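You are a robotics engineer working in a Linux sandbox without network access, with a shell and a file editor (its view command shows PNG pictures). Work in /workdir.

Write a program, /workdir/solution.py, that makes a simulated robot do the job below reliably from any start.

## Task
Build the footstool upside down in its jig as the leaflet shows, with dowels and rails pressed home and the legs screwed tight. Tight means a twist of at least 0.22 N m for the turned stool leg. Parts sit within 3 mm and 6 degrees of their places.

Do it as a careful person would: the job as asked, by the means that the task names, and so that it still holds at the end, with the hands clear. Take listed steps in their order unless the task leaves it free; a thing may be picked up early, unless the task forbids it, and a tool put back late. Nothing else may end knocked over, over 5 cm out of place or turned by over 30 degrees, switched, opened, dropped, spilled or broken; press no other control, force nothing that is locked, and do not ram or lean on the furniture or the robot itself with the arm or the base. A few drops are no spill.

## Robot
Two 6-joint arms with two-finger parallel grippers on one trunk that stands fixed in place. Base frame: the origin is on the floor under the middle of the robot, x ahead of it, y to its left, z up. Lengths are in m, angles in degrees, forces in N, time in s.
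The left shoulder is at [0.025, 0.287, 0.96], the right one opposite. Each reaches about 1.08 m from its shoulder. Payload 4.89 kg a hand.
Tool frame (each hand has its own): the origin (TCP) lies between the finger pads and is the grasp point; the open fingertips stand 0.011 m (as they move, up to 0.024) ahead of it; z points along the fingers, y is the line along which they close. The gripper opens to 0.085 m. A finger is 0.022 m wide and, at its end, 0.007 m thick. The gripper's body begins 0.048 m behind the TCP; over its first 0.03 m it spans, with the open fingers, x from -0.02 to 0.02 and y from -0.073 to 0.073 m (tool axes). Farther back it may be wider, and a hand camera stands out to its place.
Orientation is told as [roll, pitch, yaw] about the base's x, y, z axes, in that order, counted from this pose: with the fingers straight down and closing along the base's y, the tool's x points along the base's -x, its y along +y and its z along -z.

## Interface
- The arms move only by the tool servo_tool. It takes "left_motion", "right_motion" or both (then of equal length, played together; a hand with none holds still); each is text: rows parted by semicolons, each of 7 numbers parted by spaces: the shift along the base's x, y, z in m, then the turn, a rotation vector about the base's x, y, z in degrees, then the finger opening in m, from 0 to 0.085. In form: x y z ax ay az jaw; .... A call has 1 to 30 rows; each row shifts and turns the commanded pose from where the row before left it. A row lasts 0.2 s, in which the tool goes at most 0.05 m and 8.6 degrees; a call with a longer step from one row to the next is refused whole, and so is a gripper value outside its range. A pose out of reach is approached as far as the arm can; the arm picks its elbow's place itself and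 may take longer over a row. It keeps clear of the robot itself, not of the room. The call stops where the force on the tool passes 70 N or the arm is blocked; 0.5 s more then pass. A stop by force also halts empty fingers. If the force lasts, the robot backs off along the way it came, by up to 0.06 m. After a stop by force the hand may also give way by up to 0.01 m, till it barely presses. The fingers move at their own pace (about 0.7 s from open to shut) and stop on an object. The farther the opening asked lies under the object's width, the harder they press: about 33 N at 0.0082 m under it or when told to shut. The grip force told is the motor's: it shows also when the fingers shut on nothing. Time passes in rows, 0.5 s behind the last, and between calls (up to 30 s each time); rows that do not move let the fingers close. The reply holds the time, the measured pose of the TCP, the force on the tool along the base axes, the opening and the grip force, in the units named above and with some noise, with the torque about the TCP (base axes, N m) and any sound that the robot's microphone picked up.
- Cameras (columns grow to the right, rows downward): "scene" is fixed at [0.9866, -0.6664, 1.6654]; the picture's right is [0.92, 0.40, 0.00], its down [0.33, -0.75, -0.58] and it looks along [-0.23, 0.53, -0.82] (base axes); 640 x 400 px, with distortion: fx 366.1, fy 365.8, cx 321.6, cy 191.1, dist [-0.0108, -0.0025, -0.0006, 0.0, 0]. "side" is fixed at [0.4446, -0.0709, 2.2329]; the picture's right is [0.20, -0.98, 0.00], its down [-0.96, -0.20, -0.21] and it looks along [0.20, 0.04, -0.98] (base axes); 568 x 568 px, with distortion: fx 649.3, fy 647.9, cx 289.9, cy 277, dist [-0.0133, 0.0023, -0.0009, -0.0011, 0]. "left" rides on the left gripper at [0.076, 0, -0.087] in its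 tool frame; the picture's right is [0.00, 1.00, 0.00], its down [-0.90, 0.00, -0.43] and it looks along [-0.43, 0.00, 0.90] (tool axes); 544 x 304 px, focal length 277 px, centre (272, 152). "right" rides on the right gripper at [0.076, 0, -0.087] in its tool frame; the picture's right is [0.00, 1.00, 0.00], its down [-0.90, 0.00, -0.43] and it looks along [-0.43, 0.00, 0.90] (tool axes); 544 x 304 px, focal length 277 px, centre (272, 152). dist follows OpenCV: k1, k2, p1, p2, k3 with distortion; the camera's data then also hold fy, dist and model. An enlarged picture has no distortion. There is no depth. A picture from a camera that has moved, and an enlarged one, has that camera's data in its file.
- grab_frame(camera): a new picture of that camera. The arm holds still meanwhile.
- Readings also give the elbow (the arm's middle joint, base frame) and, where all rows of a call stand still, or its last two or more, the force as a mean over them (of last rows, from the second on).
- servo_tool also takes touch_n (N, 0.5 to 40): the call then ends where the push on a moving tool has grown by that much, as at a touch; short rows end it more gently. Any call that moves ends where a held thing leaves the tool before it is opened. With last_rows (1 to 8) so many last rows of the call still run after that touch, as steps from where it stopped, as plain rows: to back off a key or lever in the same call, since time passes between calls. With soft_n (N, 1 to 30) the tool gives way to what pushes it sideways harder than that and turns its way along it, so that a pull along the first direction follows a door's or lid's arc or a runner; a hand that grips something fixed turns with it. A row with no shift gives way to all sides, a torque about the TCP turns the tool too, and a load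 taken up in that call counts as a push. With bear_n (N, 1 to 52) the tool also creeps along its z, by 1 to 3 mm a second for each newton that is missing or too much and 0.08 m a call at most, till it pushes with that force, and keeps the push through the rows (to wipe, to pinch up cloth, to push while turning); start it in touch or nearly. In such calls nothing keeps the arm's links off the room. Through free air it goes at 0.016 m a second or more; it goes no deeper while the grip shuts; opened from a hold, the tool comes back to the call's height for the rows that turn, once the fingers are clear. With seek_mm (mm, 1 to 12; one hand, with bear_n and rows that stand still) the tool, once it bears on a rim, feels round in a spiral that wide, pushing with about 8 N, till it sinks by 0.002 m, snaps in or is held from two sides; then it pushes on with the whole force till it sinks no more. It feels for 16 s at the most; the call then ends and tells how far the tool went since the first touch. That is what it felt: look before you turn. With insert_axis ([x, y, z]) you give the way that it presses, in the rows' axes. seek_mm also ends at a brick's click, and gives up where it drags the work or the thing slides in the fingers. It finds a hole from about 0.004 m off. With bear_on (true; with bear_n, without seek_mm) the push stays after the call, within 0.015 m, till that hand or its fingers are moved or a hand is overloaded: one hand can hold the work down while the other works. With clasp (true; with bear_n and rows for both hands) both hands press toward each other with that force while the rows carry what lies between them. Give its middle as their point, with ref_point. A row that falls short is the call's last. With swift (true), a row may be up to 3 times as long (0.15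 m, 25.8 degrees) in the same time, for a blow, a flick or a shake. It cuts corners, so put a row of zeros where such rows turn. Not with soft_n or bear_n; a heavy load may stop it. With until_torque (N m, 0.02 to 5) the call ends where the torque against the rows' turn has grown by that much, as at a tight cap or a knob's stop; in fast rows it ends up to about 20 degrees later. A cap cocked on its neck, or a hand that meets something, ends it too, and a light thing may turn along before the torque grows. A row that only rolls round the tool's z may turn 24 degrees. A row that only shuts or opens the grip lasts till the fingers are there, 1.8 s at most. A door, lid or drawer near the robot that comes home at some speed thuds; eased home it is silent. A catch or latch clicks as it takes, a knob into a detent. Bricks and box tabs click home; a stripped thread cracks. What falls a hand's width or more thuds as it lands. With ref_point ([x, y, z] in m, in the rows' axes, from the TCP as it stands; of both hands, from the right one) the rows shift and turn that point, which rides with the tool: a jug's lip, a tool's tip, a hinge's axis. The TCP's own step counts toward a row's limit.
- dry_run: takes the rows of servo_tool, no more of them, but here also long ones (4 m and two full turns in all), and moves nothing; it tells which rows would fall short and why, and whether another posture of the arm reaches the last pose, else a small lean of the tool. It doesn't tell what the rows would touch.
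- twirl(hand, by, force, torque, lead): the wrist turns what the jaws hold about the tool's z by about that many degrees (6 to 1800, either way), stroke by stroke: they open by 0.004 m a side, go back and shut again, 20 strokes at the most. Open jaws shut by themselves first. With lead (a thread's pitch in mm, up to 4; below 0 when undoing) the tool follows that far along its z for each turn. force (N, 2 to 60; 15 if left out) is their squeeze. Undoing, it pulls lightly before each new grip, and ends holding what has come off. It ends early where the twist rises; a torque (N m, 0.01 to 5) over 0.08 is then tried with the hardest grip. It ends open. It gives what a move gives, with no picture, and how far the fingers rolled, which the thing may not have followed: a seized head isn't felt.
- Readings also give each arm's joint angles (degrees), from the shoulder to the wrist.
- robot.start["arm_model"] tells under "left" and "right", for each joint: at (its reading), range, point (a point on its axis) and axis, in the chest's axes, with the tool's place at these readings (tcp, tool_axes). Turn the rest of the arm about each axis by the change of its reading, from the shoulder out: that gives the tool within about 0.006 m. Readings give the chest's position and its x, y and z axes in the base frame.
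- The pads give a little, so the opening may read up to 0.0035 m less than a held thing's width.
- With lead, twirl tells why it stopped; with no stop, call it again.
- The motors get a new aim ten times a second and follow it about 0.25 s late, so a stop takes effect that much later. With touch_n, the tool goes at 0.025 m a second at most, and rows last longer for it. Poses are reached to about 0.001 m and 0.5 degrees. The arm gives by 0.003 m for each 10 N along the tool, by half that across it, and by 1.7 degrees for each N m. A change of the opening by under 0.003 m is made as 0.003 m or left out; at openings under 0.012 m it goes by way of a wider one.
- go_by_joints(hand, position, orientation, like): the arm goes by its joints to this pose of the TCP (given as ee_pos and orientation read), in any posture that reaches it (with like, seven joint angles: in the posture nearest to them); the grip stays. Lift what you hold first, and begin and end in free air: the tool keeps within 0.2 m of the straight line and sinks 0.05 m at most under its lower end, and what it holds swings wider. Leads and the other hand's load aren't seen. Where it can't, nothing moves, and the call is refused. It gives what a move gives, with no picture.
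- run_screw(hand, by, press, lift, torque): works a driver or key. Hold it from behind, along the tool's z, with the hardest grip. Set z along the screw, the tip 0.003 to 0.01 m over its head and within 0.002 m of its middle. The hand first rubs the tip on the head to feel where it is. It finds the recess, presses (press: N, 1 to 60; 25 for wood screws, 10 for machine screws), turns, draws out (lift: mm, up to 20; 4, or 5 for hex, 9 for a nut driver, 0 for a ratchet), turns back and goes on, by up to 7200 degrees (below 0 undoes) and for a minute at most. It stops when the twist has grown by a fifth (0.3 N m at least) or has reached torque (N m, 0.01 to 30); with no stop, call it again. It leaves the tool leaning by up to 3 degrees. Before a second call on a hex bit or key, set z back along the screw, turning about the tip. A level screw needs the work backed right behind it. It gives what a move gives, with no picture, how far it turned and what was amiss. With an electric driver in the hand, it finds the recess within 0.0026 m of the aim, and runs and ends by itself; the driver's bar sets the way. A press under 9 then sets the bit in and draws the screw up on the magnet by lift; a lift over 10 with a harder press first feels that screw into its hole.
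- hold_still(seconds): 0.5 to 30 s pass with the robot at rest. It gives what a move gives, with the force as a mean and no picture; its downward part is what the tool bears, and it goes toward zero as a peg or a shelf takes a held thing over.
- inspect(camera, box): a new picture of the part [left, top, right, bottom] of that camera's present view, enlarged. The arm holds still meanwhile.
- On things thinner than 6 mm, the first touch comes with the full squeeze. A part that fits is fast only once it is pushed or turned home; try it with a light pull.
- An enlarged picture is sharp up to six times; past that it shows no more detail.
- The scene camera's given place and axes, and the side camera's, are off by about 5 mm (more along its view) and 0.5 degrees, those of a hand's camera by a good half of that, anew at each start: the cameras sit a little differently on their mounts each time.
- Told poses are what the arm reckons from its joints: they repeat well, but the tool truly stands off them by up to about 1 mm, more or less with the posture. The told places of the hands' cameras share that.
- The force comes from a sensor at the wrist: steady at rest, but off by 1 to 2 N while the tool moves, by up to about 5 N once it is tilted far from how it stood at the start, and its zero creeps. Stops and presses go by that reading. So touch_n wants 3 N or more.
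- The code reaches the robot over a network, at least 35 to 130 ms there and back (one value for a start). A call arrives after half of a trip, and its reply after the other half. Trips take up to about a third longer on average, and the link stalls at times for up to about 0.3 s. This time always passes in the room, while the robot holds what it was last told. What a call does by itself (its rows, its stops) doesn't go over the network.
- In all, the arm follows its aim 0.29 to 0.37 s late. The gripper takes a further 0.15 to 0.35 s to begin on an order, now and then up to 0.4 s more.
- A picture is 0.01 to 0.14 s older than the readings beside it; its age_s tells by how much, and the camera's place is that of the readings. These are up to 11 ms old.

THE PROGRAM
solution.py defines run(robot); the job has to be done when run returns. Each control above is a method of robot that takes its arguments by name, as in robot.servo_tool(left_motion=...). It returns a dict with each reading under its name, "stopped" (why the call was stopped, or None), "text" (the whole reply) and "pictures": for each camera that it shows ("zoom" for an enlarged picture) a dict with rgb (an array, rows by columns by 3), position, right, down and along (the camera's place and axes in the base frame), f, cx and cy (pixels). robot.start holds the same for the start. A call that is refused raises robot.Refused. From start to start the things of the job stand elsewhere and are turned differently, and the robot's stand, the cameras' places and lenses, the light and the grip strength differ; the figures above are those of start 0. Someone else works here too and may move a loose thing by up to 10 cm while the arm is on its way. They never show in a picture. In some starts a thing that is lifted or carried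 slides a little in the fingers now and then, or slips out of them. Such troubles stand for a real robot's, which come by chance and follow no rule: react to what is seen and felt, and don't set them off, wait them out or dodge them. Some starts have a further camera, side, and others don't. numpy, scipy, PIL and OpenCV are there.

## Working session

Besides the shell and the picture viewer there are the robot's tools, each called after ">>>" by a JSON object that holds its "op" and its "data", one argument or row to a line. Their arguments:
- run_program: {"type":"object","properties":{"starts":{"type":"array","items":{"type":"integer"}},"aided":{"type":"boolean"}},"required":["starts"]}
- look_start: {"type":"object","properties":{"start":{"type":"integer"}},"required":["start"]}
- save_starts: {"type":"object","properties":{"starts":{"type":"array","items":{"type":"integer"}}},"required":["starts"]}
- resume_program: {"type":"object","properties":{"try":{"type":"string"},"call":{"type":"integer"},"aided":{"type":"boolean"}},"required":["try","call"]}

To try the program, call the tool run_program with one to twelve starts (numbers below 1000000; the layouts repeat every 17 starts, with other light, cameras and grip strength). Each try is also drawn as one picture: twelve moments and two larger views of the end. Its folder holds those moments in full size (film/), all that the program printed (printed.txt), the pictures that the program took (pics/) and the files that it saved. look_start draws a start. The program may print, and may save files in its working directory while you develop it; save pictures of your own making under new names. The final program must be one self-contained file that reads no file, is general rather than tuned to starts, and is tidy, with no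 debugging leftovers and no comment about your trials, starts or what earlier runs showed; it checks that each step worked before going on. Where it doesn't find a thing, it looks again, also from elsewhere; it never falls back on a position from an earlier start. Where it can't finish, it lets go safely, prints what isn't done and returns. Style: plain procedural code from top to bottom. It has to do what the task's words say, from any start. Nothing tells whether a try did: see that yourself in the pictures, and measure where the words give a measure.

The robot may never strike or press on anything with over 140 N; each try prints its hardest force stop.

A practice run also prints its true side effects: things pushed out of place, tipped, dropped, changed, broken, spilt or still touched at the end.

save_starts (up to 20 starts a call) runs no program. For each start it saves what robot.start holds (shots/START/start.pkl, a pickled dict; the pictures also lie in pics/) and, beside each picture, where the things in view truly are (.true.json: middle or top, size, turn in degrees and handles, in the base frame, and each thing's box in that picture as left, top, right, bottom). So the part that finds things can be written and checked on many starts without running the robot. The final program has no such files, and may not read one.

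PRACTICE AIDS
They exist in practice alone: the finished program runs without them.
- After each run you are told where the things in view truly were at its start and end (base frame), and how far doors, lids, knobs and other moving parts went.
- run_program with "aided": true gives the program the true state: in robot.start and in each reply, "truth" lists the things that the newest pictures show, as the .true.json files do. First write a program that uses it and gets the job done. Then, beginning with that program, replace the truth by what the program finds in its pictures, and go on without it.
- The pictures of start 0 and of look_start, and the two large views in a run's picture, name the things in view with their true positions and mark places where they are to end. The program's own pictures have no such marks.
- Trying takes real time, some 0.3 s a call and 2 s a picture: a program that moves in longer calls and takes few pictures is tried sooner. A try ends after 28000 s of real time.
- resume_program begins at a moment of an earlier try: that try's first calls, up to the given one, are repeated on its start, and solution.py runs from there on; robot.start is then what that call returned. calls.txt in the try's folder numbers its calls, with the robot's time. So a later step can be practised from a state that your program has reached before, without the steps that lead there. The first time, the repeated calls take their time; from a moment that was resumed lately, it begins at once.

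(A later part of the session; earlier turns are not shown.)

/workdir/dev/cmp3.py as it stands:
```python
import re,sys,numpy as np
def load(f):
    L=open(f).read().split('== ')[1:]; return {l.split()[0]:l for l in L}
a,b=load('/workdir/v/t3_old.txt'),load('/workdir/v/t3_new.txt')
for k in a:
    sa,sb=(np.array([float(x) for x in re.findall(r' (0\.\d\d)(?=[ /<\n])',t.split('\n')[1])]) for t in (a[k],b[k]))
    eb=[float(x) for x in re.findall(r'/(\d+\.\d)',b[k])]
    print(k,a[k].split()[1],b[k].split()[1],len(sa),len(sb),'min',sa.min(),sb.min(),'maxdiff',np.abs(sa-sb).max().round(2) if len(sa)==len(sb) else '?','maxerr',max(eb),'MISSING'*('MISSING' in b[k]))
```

```bash
cd /workdir && ls && wc -l src/*.py && ls dev
```

```text
data
dev
pics
runs
shots
solution.py
src
start0
v
   243 src/10_geometry.py
   340 src/20_robot.py
   101 src/30_views.py
   167 src/40_fitting.py
   256 src/50_finding.py
   135 src/55_stock.py
   351 src/60_planning.py
   286 src/70_handling.py
   124 src/80_run.py
  2003 total
base.py
build.py
cal3.pkl
cmp3.py
collect.py
d1.py
d10.py
d2.py
d3.py
d4.py
d5.py
d6.py
d7.py
d8.py
d9.py
dims.py
e1.py
e2.py
e20.py
e21.py
e22.py
e23.py
e24.py
e25.py
e26.py
ed.py
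fake.py
hooks.py
lg.sh
lib.py
m1.py
m2.py
m3.py
maps.py
pre_drag.py
pre_stress.py
rec.py
sheet.py
t1.py
t10.py
t2.py
t3.py
t4.py
t5.py
t6.py
t7.py
t8.py
t9.py
top.py
```

```bash
cd /workdir; export OMP_NUM_THREADS=1 OPENBLAS_NUM_THREADS=1; (python dev/t3.py "range(17)" > v/t3_new.txt; python dev/cmp3.py) 2>&1 | tail -30
```

```text
0 8.3s 13.3s 24 24 min 0.61 0.61 maxdiff 0.15 maxerr 2.0 
1 5.2s 7.2s 24 24 min 0.64 0.66 maxdiff 0.16 maxerr 1.3 
2 5.0s 6.8s 24 24 min 0.65 0.65 maxdiff 0.16 maxerr 1.2 
3 8.3s 13.6s 24 24 min 0.64 0.67 maxdiff 0.15 maxerr 1.4 
4 19.9s 14.6s 24 24 min 0.54 0.66 maxdiff 0.15 maxerr 1.4 
5 31.9s 47.9s 23 23 min 0.57 0.57 maxdiff 0.15 maxerr 1.2 MISSING
6 8.5s 14.7s 24 24 min 0.63 0.63 maxdiff 0.15 maxerr 2.3 
7 5.2s 14.8s 24 24 min 0.61 0.54 maxdiff 0.15 maxerr 2.9 
8 7.1s 13.2s 24 24 min 0.6 0.6 maxdiff 0.16 maxerr 1.4 
9 4.6s 6.8s 24 24 min 0.64 0.68 maxdiff 0.15 maxerr 2.1 
10 4.7s 6.9s 24 24 min 0.59 0.63 maxdiff 0.15 maxerr 1.4 
11 7.1s 12.4s 24 24 min 0.68 0.71 maxdiff 0.15 maxerr 1.4 
12 8.9s 13.7s 24 24 min 0.58 0.54 maxdiff 0.16 maxerr 1.2 
13 5.0s 7.7s 24 24 min 0.62 0.66 maxdiff 0.15 maxerr 1.9 
14 8.5s 14.3s 24 24 min 0.57 0.55 maxdiff 0.21 maxerr 2.5 
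15 20.5s 34.2s 24 24 min 0.61 0.7 maxdiff 0.15 maxerr 1.4 
16 7.6s 12.3s 24 24 min 0.57 0.64 maxdiff 0.16 maxerr 2.8 
```

```bash
cd /workdir && cat src/10_geometry.py src/20_robot.py
```

```text
"""Builds the footstool upside down in its jig: dowels, rails, corner blocks, legs.

The hand cameras are calibrated on the seat and find every part by fitting its outline in many
pictures. Grips and paths are checked against that model of the bench. While one hand sets a part,
the other one's camera watches from the side. Lengths are in metres, angles in degrees, and poses
are 4 x 4 matrices in the base frame.
"""
import collections
import functools
from types import SimpleNamespace

import cv2
import numpy as np
from scipy.spatial.transform import Rotation

HANDS = ("left", "right")
OTHER = {"left": "right", "right": "left"}
UP = np.array([0.0, 0.0, 1.0])
OPEN = 0.085
BENCH_HEIGHT = 0.74

# The kit, in the seat's frame: origin in the middle of its upturned face, y along its length.
SEAT_THICKNESS = 0.018
HOLES = [(a * x, b * y) for x, y in ((0.10, 0.07), (0.04, 0.13)) for a in (1, -1) for b in (1, -1)]
STUDS = [(a * 0.07, b * 0.10) for a in (1, -1) for b in (1, -1)]
STUD_HEIGHT = 0.043
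DOWEL_HEIGHT = 0.0175
RAIL_HEIGHT = 0.034
BLOCK_HEIGHT = 0.031
LEG_LENGTH = 0.150
THREAD_PITCH = 0.00125
TIGHT = 0.22

job = SimpleNamespace()


class Trouble(Exception):
    """A step did not work. It is raised with what went wrong, and where on the bench."""


# ---------------------------------------------------------------- geometry

def pose(position=(0, 0, 0), turn=(0, 0, 0)):
    """The pose with this position and this rotation vector."""
    result = np.eye(4)
    result[:3, :3] = Rotation.from_rotvec(turn, degrees=True).as_matrix()
    result[:3, 3] = position
    return result


def inverse(frame):
    return np.linalg.inv(frame)


def apply(frame, points):
    """Points carried by one pose, or by each of a stack of poses."""
    return np.asarray(points) @ np.swapaxes(frame[..., :3, :3], -1, -2) + (
        frame[..., None, :3, 3] if frame.ndim > 2 else frame[:3, 3])


def shifted(frame, by):
    result = frame.copy()
    result[..., :3, 3] += by
    return result


def backed(tools, by):
    """Tool poses drawn back along the fingers."""
    return tools @ pose((0, 0, -by))


def turned(frame, turn, about):
    return pose(about, turn) @ pose(-np.asarray(about)) @ frame


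def turn_between(start, end):
    return Rotation.from_matrix(end[:3, :3] @ start[:3, :3].T).as_rotvec(degrees=True)


def length(vectors):
    return np.linalg.norm(vectors, axis=-1)


def unit(vectors):
    return vectors / np.maximum(length(vectors), 1e-12)[..., None]


def dot(a, b):
    return np.sum(a * b, axis=-1)


def circle(count):
    """Unit vectors spread evenly round the z axis."""
    angles = np.arange(count) * 2 * np.pi / count
    return np.stack([np.cos(angles), np.sin(angles), 0 * angles], axis=1)


def grid(*axes):
    return np.stack(np.meshgrid(*axes, indexing="ij"), axis=-1).reshape(-1, len(axes))


# ---------------------------------------------------------------- shapes

# A shape's solid is bounded by planes with these normals. Its edges are rows of a point, the
# edge's direction and the normals of the two faces that meet there.
FACETS = np.vstack([circle(16), unit(circle(16) + UP), unit(circle(16) - UP), UP, -UP])


def line_edges(start, end, face, other_face, spacing):
    count = max(3, int(length(end - start) / spacing))
    return [[start + (end - start) * (k + 0.5) / count, unit(end - start), face, other_face]
            for k in range(count)]


def ring_edges(middle, radius, face, other_face, count=20):
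    """A level ring; the faces' normals are given as (outward, upward)."""
    return [[middle + radius * out, np.cross(UP, out), unit(face[0] * out + face[1] * UP),
             unit(other_face[0] * out + other_face[1] * UP)] for out in circle(count)]


def bore_edges(middle, radius, chamfer, side=1):
    """The two rims of a chamfered hole in a face that looks up (side 1) or down (side -1)."""
    middle = np.array(middle, dtype=float)
    return (ring_edges(middle, radius + chamfer, (0, side), (0, side), 12)
            + ring_edges(middle - side * chamfer * UP, radius, (-1, side), (-1, side)))


def make_shape(corners, edges, core, profile=()):
    """Core points lie a little inside the shape, all over it."""
    return SimpleNamespace(corners=corners, radius=length(corners).max(), edges=np.array(edges), core=core,
                           bounds=(corners @ FACETS.T).max(axis=0), profile=np.array(profile))


def prism(outline, low, high, spacing=0.006, marks=()):
    """An upright prism over a counter-clockwise outline, with further edges on its faces."""
    ring = np.array([[x, y, 0.0] for x, y in outline])
    following = np.roll(ring, -1, axis=0)
    sides = unit(np.cross(following - ring, UP))
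    edges = []
    for a, b, side, before in zip(ring, following, sides, np.roll(sides, 1, axis=0)):
        edges += line_edges(a + high * UP, b + high * UP, UP, side, spacing)
        edges += line_edges(a + low * UP, b + low * UP, -UP, side, spacing)
        if side @ before < 0.8:
            edges += line_edges(a + low * UP, a + high * UP, side, before, 0.005)
    core = np.array([point - 0.002 * (face + other_face) for point, _, face, other_face in edges[::3]])
    return make_shape(np.vstack([ring + low * UP, ring + high * UP]), edges + list(marks), core)


def box(x, y, z, spacing=0.006, marks=()):
    outline = [(x / 2, y / 2), (-x / 2, y / 2), (-x / 2, -y / 2), (x / 2, -y / 2)]
    return prism(outline, -z / 2, z / 2, spacing, marks)


def lathe(outline, spacing, marks=()):
    """A turned shape from (height, radius) pairs; its profile holds these and their normals."""
    heights, radii = np.array(outline).T
    along = np.arange(heights[0] + spacing / 2, heights[-1], spacing)
    slope = (np.interp(along + 0.0003, heights, radii) - np.interp(along - 0.0003, heights, radii)) / 0.0006
    normals = unit(np.stack([np.ones_like(slope), -slope], axis=1))
    edges = (ring_edges(heights[0] * UP, radii[0], (0, -1), normals[0])
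             + ring_edges(heights[-1] * UP, radii[-1], (0, 1), normals[-1]) + list(marks))
    corners = np.vstack([radius * circle(16) + height * UP for height, radius in outline])
    profile = np.column_stack([along, np.interp(along, heights, radii), normals])
    core = np.vstack([(radius - 0.002) * circle(6) + height * UP for height, radius, _, _ in profile[1:-1:3]])
    return make_shape(corners, edges, core, profile)


def rail(size, holes):
    marks = [edge for x in (-holes, holes) for edge in bore_edges((x, 0, -RAIL_HEIGHT / 2), 0.0052, 0.001, -1)]
    return box(size, 0.02, RAIL_HEIGHT, 0.008, marks)


def seat():
    outline = [np.sign(circle(4)[k] + circle(4)[(k + 1) % 4])[:2] * (0.108, 0.138) + 0.012 * out[:2]
               for k in range(4) for out in np.roll(circle(16), -4 * k, axis=0)[:5]]
    marks = [edge for x, y in HOLES for edge in bore_edges((x, y, 0), 0.0051, 0.0012)]
    return prism(outline, -SEAT_THICKNESS, 0, 0.008, marks)


SHAPES = {
    "seat": seat(),
    "stud": lathe([(-STUD_HEIGHT / 2, 0.004), (STUD_HEIGHT / 2, 0.004)], 0.003),
    "stop": box(0.019, 0.044, 0.011),
    "dowel holder": box(0.076, 0.150, 0.0236, 0.008, [
        edge for x, y in grid((-0.0185, 0.0185), np.arange(-1.5, 2) * 0.037)
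        for edge in ring_edges(np.array([x, y, 0.0118]), 0.0055, (0, 1), (0, 1), 8)]),
    "leg holder": box(0.267, 0.060, 0.018, 0.008),
    "peg": lathe([(-0.005, 0.0033), (0.005, 0.0033)], 0.003),
    "leaflet": box(0.299, 0.422, 0.004, 0.012),
    "dowel": lathe([(-0.015, 0.004), (-0.0135, 0.005), (0.0135, 0.005), (0.015, 0.004)], 0.0015),
    "long rail": rail(0.280, 0.07),
    "short rail": rail(0.179, 0.04),
    "block": prism([(-0.0422, -0.0142), (0.0422, -0.0142), (0.0072, 0.0208), (-0.0072, 0.0208)],
                   -BLOCK_HEIGHT / 2, BLOCK_HEIGHT / 2, 0.004,
                   [edge for side in (1, -1)
                    for edge in bore_edges((0, 0, side * BLOCK_HEIGHT / 2), 0.0048, 0.001, side)]),
    "leg": lathe([(height / 1000 - LEG_LENGTH / 2, radius / 1000) for height, radius in (
        (0, 15.5), (3, 16.8), (8, 17.2), (17, 17.2), (21, 16.2), (26, 14.0), (31, 15.1), (38, 16.9),
        (46, 17.3), (55, 17.4), (118, 14.0), (128, 13.3), (136, 14.5), (143, 14.7), (150, 12.5))], 0.003),
}
PARTS = {"dowel": 8, "long rail": 2, "short rail": 2, "block": 4, "leg": 4}


def new_thing(kind, frame):
    return SimpleNamespace(kind=kind, shape=SHAPES[kind], pose=frame, score=1.0, fittings=[], tried=[], shifts=0,
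                           stances={})


def without(things, *left_out):
    return [thing for thing in things if not any(thing is other for other in left_out)]


def stool():
    """The seat with its studs and the parts that are on it so far."""
    return [job.seat, *job.seat.fittings[:len(STUDS)], *(place.part for place in job.places if place.part)]


def loose(*kinds):
    return [thing for thing in without(job.things, *stool()) if thing.kind in (kinds or PARTS)]


def distance(thing, points):
    """How far points lie outside a thing; negative inside it."""
    return (apply(inverse(thing.pose), points) @ FACETS.T - thing.shape.bounds).max(axis=-1)


def hidden(points, eye, things):
    """Which points cannot be seen from the eye because one of the things is in the way."""
    result = np.zeros(len(points), dtype=bool)
    rays = points - eye
    for thing in things:
        to_middle = thing.pose[:3, 3] - eye
        share = np.clip(rays @ to_middle / dot(rays, rays), 0, 1)
        near = np.flatnonzero(length(share[:, None] * rays - to_middle) < thing.shape.radius)
        if len(near):
            room = thing.shape.bounds - 0.0003 - FACETS @ apply(inverse(thing.pose), eye)
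            speed = rays[near] @ thing.pose[:3, :3] @ FACETS.T + 1e-12
            enter = np.where(speed < 0, room / speed, 0).max(axis=1)
            leave = np.where(speed > 0, room / speed, 1 - 0.001 / length(rays[near])[:, None]).min(axis=1)
            result[near] |= enter < leave
    return result


# ---------------------------------------------------------------- the robot's body

BASE = {"left": np.array([0.06, 0.42, 0.96]), "right": np.array([0.06, -0.42, 0.96])}
MIRROR = {"left": -1, "right": 1}
UPPER_ARM, FOREARM, WRIST_OFFSET, WRIST, TOOL = 0.425, 0.392, 0.134, 0.100, 0.242
PLATE_FRONT, PLATE_TOP = 0.21, 0.84
JOINT_RANGE = np.radians([[-100, -85, 7, 15, 25, -171], [100, 108, 158, 255, 155, 171]])
CAMERA = pose((0.0764, 0, -0.0866), (0, -25.5, 0)) @ pose(turn=(0, 0, 90))
FINGERS_DOWN = pose(turn=(0, 180, 0))


def arm_layout(hand, joints):
    """The tool's poses, and points along the arm's links, for rows of joint angles in radians."""
    swing, shoulder, elbow, pitch, tilt, roll = np.asarray(joints).T[..., None]
    side = MIRROR[hand]
    ahead = np.cos(swing) * (1, 0, 0) + np.sin(swing) * (0, side, 0)
    inward = side * np.cross(UP, ahead)
    lean = shoulder + elbow - pitch
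    wrist_axis = np.cos(lean) * ahead - np.sin(lean) * UP
    z = np.cos(tilt) * inward - np.sin(tilt) * (np.cos(lean) * UP + np.sin(lean) * ahead)
    x = -np.cos(roll) * wrist_axis - side * np.sin(roll) * np.cross(z, wrist_axis)
    at_elbow = BASE[hand] + UPPER_ARM * (np.sin(shoulder) * ahead + np.cos(shoulder) * UP)
    at_wrist = at_elbow + FOREARM * (np.sin(shoulder + elbow) * ahead + np.cos(shoulder + elbow) * UP)
    at_hand = at_wrist + WRIST_OFFSET * inward + WRIST * wrist_axis
    tools = np.zeros(x.shape[:-1] + (4, 4))
    tools[..., :3, :] = np.stack([x, np.cross(z, x), z, at_hand + TOOL * z], axis=-1)
    tools[..., 3, 3] = 1
    links = [(BASE[hand] + 0.138 * inward, at_elbow + 0.138 * inward, 0.065, 7),
             (at_elbow, at_wrist, 0.052, 9),
             (at_wrist - 0.03 * inward, at_wrist + 0.06 * inward, 0.05, 3),
             (at_hand - 0.13 * wrist_axis, at_hand - 0.05 * wrist_axis, 0.048, 3),
             (at_hand - 0.03 * z, at_hand + 0.06 * z, 0.047, 3)]
    centres = np.stack([a + (b - a) * k for a, b, _, count in links for k in np.linspace(0, 1, count)], axis=-2)
    return tools, centres, np.concatenate([[radius] * count for _, _, radius, count in links])


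def solve_arm(hand, tools):
    """Joint angles for a stack of tool poses, with the elbow up, and which of them can be reached."""
    side, z = MIRROR[hand], tools[..., :3, 2]
    at_hand = tools[..., :3, 3] - TOOL * z - BASE[hand]
    swing = (np.arctan2(side * at_hand[..., 1], at_hand[..., 0])
             - np.arcsin(np.minimum(WRIST_OFFSET / length(at_hand[..., :2]), 1)))
    ahead = np.stack([np.cos(swing), side * np.sin(swing), 0 * swing], axis=-1)
    tilt = np.arccos(np.clip(side * dot(z, np.cross(UP, ahead)), -1, 1))
    lean = np.arctan2(-dot(z, ahead), -z[..., 2])
    out, high = dot(at_hand, ahead) - WRIST * np.cos(lean), at_hand[..., 2] + WRIST * np.sin(lean)
    elbow = np.arccos(np.clip((out ** 2 + high ** 2 - UPPER_ARM ** 2 - FOREARM ** 2)
                              / (2 * UPPER_ARM * FOREARM), -1, 1))
    shoulder = np.arctan2(out, high) - np.arctan2(FOREARM * np.sin(elbow), UPPER_ARM + FOREARM * np.cos(elbow))
    wrist_axis = np.cos(lean)[..., None] * ahead - np.sin(lean)[..., None] * UP
    x = tools[..., :3, 0]
    roll = np.arctan2(-side * dot(x, np.cross(z, wrist_axis)), -dot(x, wrist_axis))
    joints = np.stack([swing, shoulder, elbow, shoulder + elbow - lean, tilt, roll], axis=-1)
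    return joints, np.all((joints > JOINT_RANGE[0]) & (joints < JOINT_RANGE[1]), axis=-1)


def fingertip(opening):
    """How far the fingertips stand ahead of the TCP."""
    return np.sqrt(0.057 ** 2 - (opening / 2 - 0.0054) ** 2) - 0.0327


def packed(low, high, radius):
    """Balls (x, y, z, radius) that fill a box, and its corners as points."""
    axes = [np.linspace(a + radius, b - radius, int(np.ceil(max(b - a - 2 * radius, 0) / (1.5 * radius) - 0.01)) + 1)
            for a, b in zip(low, high)]
    return np.vstack([grid(*axes, [radius]), grid(*zip(low, high), [0])])


@functools.lru_cache(None)
def gripper_balls(opening):
    """The gripper as balls in its tool frame."""
    y, tip = opening / 2, fingertip(opening)
    elbow = np.array([0, 0.056 + 0.1 * opening, -0.064 - 0.27 * opening, 0.009])
    knuckle = np.array([0, y + 0.024, tip - 0.048, 0.009])
    finger = np.vstack([packed((-0.011, y, tip - 0.0375), (0.011, y + 0.007, tip), 0.0035),
                        packed((-0.0105, y + 0.003, tip - 0.04), (0.0105, y + 0.013, tip - 0.007), 0.005),
                        packed((-0.018, y + 0.002, tip - 0.056), (0.018, y + 0.018, tip - 0.039), 0.008),
                        np.linspace(knuckle, elbow, 5),
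                        grid((-0.011, 0.011), [(y + 0.02) / 2], [(tip - 0.135) / 2], [0.009])])
    return np.vstack([finger, finger * (1, -1, 1, 1),
                      [(0, 0, -0.066, 0.02), (0, 0.02, -0.072, 0.022), (0, -0.02, -0.072, 0.022)],
                      grid([0], (-0.025, 0.025), [-0.09], [0.021]), grid([0], [0], (-0.125, -0.15), [0.042]),
                      packed((-0.054, -0.018, -0.124), (-0.03, 0.018, -0.082), 0.012),
                      [(0.082, 0, -0.1, 0.021), (0.055, 0, -0.115, 0.01)]])


def robot_balls(hand):
    """One arm with its gripper, where it is now, as balls in the base frame."""
    _, centres, radii = arm_layout(hand, joints_now(hand))
    balls = gripper_balls(job.reading[hand + "_grip_width"])
    return np.vstack([centres, apply(tool_now(hand), balls[:, :3])]), np.concatenate([radii, balls[:, 3]])


def clearance(centres, radii, things, limit=0.03):
    """For each row of balls, the least gap between them and the things, up to the limit."""
    flat, sizes = centres.reshape(-1, 3), np.broadcast_to(radii, centres.shape[:-1]).ravel()
    gaps, lows, highs = np.full(len(flat), limit), flat.T - sizes - limit, flat.T + sizes + limit
    for thing in things:
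        corners = apply(thing.pose, thing.shape.corners).T
        near = np.flatnonzero(lows[2] < corners[2].max())
        for k in (1, 0):
            near = near[(lows[k, near] < corners[k].max()) & (highs[k, near] > corners[k].min())]
        if len(near):
            gaps[near] = np.minimum(gaps[near], distance(thing, flat[near]) - sizes[near])
    return gaps.reshape(centres.shape[:-1]).min(axis=-1)


def ground_clearance(centres, radii):
    """For each row of balls, the least gap between them and the bench top or the plate that carries the arms."""
    x, _, z = np.moveaxis(centres, -1, 0)
    gaps = np.minimum(np.maximum(z - job.bench_z, job.bench_front - x), np.maximum(z - PLATE_TOP, x - PLATE_FRONT))
    return (gaps - radii).min(axis=-1)


def arm_clearance(hand, joints, opening, things, load=None, other_arm=True):
    """For rows of joint angles, how clear the arm, its gripper and a load (points) are of everything."""
    tools, links, link_radii = arm_layout(hand, joints)
    points, sizes = gripper_balls(opening)[:, :3], gripper_balls(opening)[:, 3]
    coarse, sizes = sizes > 0.0075, sizes + 0.003 * (points[:, 2] < -0.02)
    if load is not None:
        points, sizes = np.vstack([points, load]), np.append(sizes, np.full(len(load), 0.002))
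        coarse = np.append(coarse, np.arange(len(load)) % 4 == 0)
    in_hand = apply(tools, points)
    centres, radii = np.concatenate([links, in_hand], axis=1), np.append(link_radii + 0.008, sizes)
    gaps = [clearance(centres, radii, things), ground_clearance(centres, radii),
            balls_apart(in_hand[:, coarse], sizes[coarse], links[:, :17], link_radii[:17])]
    if other_arm:
        theirs, their_sizes = robot_balls(OTHER[hand])
        coarse, their_coarse = np.append(link_radii > 0, coarse), their_sizes > 0.0075
        gaps.append(balls_apart(centres[:, coarse], radii[coarse],
                                theirs[None, their_coarse], their_sizes[their_coarse]) - 0.025)
    return np.min(gaps, axis=0)


def balls_apart(centres, radii, other_centres, other_radii):
    """For rows of two sets of balls, the least gap between the sets."""
    squares = (dot(centres, centres)[:, :, None] + dot(other_centres, other_centres)[:, None]
               - 2 * centres @ other_centres.transpose(0, 2, 1))
    return (np.sqrt(np.abs(squares)) - radii[:, None] - other_radii).min(axis=(1, 2))


# ---------------------------------------------------------------- moving

RISES = (0, 0.03, 0.06, 0.1, 0.15, 0.21, 0.28)


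def tool_now(hand):
    frame = pose(job.reading[hand + "_ee_pos"])
    frame[:3, :3] = Rotation.from_euler("xyz", job.reading[hand + "_orientation"], degrees=True).as_matrix()
    return frame @ FINGERS_DOWN


def joints_now(hand):
    return solve_arm(hand, tool_now(hand))[0]


def holds(hand):
    return job.hold is not None and job.hold.hand == hand


def send(hand, steps, **options):
    """Plays rows of shift and turn, and tells why they were stopped, if they were."""
    for first in range(0, len(steps), 30):
        rows = "; ".join(" ".join(f"{value:.6f}" for value in (*step, job.opening[hand]))
                         for step in steps[first:first + 30])
        job.reading = job.robot.servo_tool(**{hand + "_motion": rows}, **options)
        stopped, hold = job.reading["stopped"], job.hold
        job.snapped = job.snapped or "snap" in job.reading["text"]
        if hold:
            hold.part.pose = tool_now(hold.hand) @ inverse(hold.grip)
            if "left the tool" in (stopped or "") or job.reading[hold.hand + "_grip_width"] < hold.width - 0.006:
                job.hold, job.things = None, without(job.things, hold.part)
                raise Trouble(f"a {hold.part.kind} slipped out of the fingers", hold.part.pose[:3, 3])
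        if stopped:
            return stopped
    return None


def still(rows):
    return [np.zeros(6)] * rows


def steps_through(tools, stride=0.035, swing=7.5):
    """Rows that lead straight from each pose to the next."""
    steps = []
    for start, end in zip(tools, tools[1:]):
        step = np.concatenate([end[:3, 3] - start[:3, 3], turn_between(start, end)])
        count = int(max(length(step[:3]) / stride, length(step[3:]) / swing)) + 1
        steps += [step / count] * count
    return steps


def move(hand, tool, stride=0.02, **options):
    """Moves the tool straight to a pose."""
    return send(hand, steps_through([tool_now(hand), tool], stride) + still(1), **options)


def set_opening(hand, opening):
    job.opening[hand] = opening
    send(hand, still(3))


def between(hand, start, end, stride):
    """Joint angles evenly along a joint-space line, with the tool about a stride apart."""
    tools = arm_layout(hand, np.linspace(start, end, 9))[0]
    travel = length(np.diff(tools[:, :3, 3], axis=0)).max() / stride
    swing = max(length(turn_between(a, b)) for a, b in zip(tools, tools[1:])) / (stride * 220)
    return np.linspace(start, end, int(8 * max(travel, swing)) + 2)


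def exits(hand, joints, least):
    """Ways out of a pose, as corners in joint space: straight up, or first back along the fingers or toward
    the shoulder. They rise by the least height or more, drawn in as far as the arm's reach needs."""
    tool = arm_layout(hand, joints)[0]
    inward = unit((BASE[hand] - tool[:3, 3]) * (1, 1, 0))

    def corner(frame):
        options, reached = solve_arm(hand, np.array([shifted(frame, k * inward) for k in np.arange(0, 0.2, 0.01)]))
        return options[reached.argmax()] if reached.any() and np.any(frame != tool) else joints

    return [[joints, corner(first), corner(shifted(first, (least + rise) * UP))]
            for first in (tool, backed(tool, 0.07), shifted(tool, 0.12 * inward), shifted(tool, 0.24 * inward))
            for rise in RISES]


def find_path(hand, start, goal, opening, things, load=None, other_arm=True):
    """The corners of a clear path in joint space, or None. A load stays low and over the bench; an empty
    hand crosses above all the parts, as they may have been moved."""
    ends = arm_layout(hand, [start, goal])[0][:, :3, 3]
    end_gaps = arm_clearance(hand, [start, goal], opening, things, load, other_arm)
    crosses = load is None and length(ends[1, :2] - ends[0, :2]) > 0.12
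    least = np.maximum(job.bench_z + LEG_LENGTH + 0.06 - ends[:, 2], 0) * crosses
    outs, ins = exits(hand, start, least[0]), exits(hand, goal, least[1])
    routes = [outs[a] + ins[b][::-1] for a, b in sorted(np.ndindex(len(RISES), len(RISES)), key=sum)]
    detours = []
    for k, (a, b) in enumerate(job.chance.integers(len(outs), size=(120, 2)) // np.tile([[1], [4]], (60, 1))):
        middle = (outs[a][-1] + ins[b][-1]) / 2 + job.chance.normal(0, (0.15, 0.15, 0.3, 0.3, 0.2, 0.6))
        detours.append(outs[a] + [np.clip(middle, *JOINT_RANGE)] * (k % 2) + ins[b][::-1])
    routes += sorted(detours, key=lambda route: length(np.diff(route, axis=0)).sum())
    verdicts = {}

    def stretch_is_clear(a, b, margin):
        key = a.tobytes(), b.tobytes()
        if key not in verdicts:
            joints = between(hand, a, b, 0.012)
            tools = arm_layout(hand, joints)[0]
            allowed = (end_gaps - 0.002 + 0.1 * length(tools[:, None, :3, 3] - ends)).min(axis=1)
            verdicts[key] = arm_clearance(hand, joints, opening, things, load, other_arm), allowed, tools
        gaps, allowed, tools = verdicts[key]
        over_bench = load is None or tools[:, 0, 3].min() > min(job.bench_front + 0.06, ends[:, 0].min() - 0.03)
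        return over_bench and np.all(gaps >= np.minimum(allowed, margin))

    for margin in (0.025, 0.01, 0.004):
        for route in routes:
            route = [corner for k, corner in enumerate(route) if k == 0 or np.any(corner != route[k - 1])]
            stretches = sorted(zip(route, route[1:]), key=lambda ends: length(ends[1] - ends[0]))
            if all(stretch_is_clear(a, b, margin) for a, b in stretches):
                return route
    return None


def load_of(part, grip):
    """Points all over a part, in the frame of the tool that grips it."""
    return apply(inverse(grip), part.shape.core)


def go(hand, tool):
    """Takes the tool to a pose if there is a clear path, and tells whether there was."""
    goal, reached = solve_arm(hand, tool)
    things, load = job.things, None
    if holds(hand):
        things, load = without(things, job.hold.part), load_of(job.hold.part, job.hold.grip)
    elif job.reading[hand + "_grip_width"] > job.opening[hand] + 0.004:
        send(hand, still(2))
    opening = max(job.opening[hand], job.reading[hand + "_grip_width"])
    if not reached or arm_clearance(hand, [goal], opening, [], load)[0] < 0:
        return False
    route = find_path(hand, joints_now(hand), goal, opening, things, load)
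    if route is None:
        return False
    steps = []
    for a, b in zip(route, route[1:]):
        steps += steps_through(arm_layout(hand, between(hand, a, b, 0.03))[0]) + still(1)
    stopped = send(hand, steps)
    if stopped or length(tool_now(hand)[:3, 3] - tool[:3, 3]) > 0.01:
        raise Trouble(f"the {hand} arm did not get through: {stopped}", tool_now(hand)[:3, 3])
    return True


def park(hand):
    """Draws a hand back to its own side, short of the bench."""
    tool = pose((0.45, -0.5 * MIRROR[hand], job.bench_z + 0.3)) @ FINGERS_DOWN
    return length(tool_now(hand)[:3, 3] - tool[:3, 3]) < 0.02 or go(hand, tool)


def make_way(hand):
    """Parks the other arm; if this one hems it in, this one draws back first."""
    if park(OTHER[hand]):
        return True
    return (go(hand, shifted(tool_now(hand), 0.1 * UP)) if holds(hand) else park(hand)) and park(OTHER[hand])


def travel(hand, tool, room=0.0):
    """Takes the tool to a pose; the other arm makes way if it is in the path or leaves too little room."""
    if arm_clearance(hand, [solve_arm(hand, tool)[0]], job.opening[hand], [])[0] < room:
        make_way(hand)
    if not (go(hand, tool) or make_way(hand) and go(hand, tool)):
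        raise Trouble(f"the {hand} arm has no clear way", tool[:3, 3])


def come_to(hand, tool, opening):
    """Takes an empty hand to a pose, with a new opening. The fingers move only where they have room to."""
    sizes = np.linspace(job.opening[hand], opening, 5)
    for *_, joints in exits(hand, joints_now(hand), 0):
        if all(arm_clearance(hand, [joints], size, job.things, other_arm=False)[0] > 0.003 for size in sizes):
            if np.array_equal(joints, joints_now(hand)) or go(hand, arm_layout(hand, joints)[0]):
                break
    job.opening[hand] = opening
    travel(hand, tool, 0.03)


def aim_camera(hand, eyes, target):
    """Takes the camera to the first of the places that it can reach, looking at the target."""
    rolls = np.arange(-180, 180, 15)
    mounts = np.array([pose(turn=(0, 0, roll)) @ pose(turn=(-6, 0, 0)) @ inverse(CAMERA) for roll in rolls])
    for eye in eyes:
        along = unit(np.asarray(target) - eye)
        right = unit(np.cross((1, 0, 0.01) if along[2] < -0.75 else UP, along))
        camera = pose(eye)
        camera[:3, :3] = np.column_stack([right, np.cross(along, right), along])
        joints, reached = solve_arm(hand, camera @ mounts)
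        if reached.any():
            reached[reached] = arm_clearance(hand, joints[reached], job.opening[hand], job.things) > 0.02
            cost = 0.3 * (length(joints - joints_now(hand)) + np.abs(np.sin(np.radians(rolls))))
            cost += np.abs(joints[:, 4] - np.pi / 2)
            if reached.any() and go(hand, camera @ mounts[np.where(reached, cost, np.inf).argmin()]):
                return True
    return False
```

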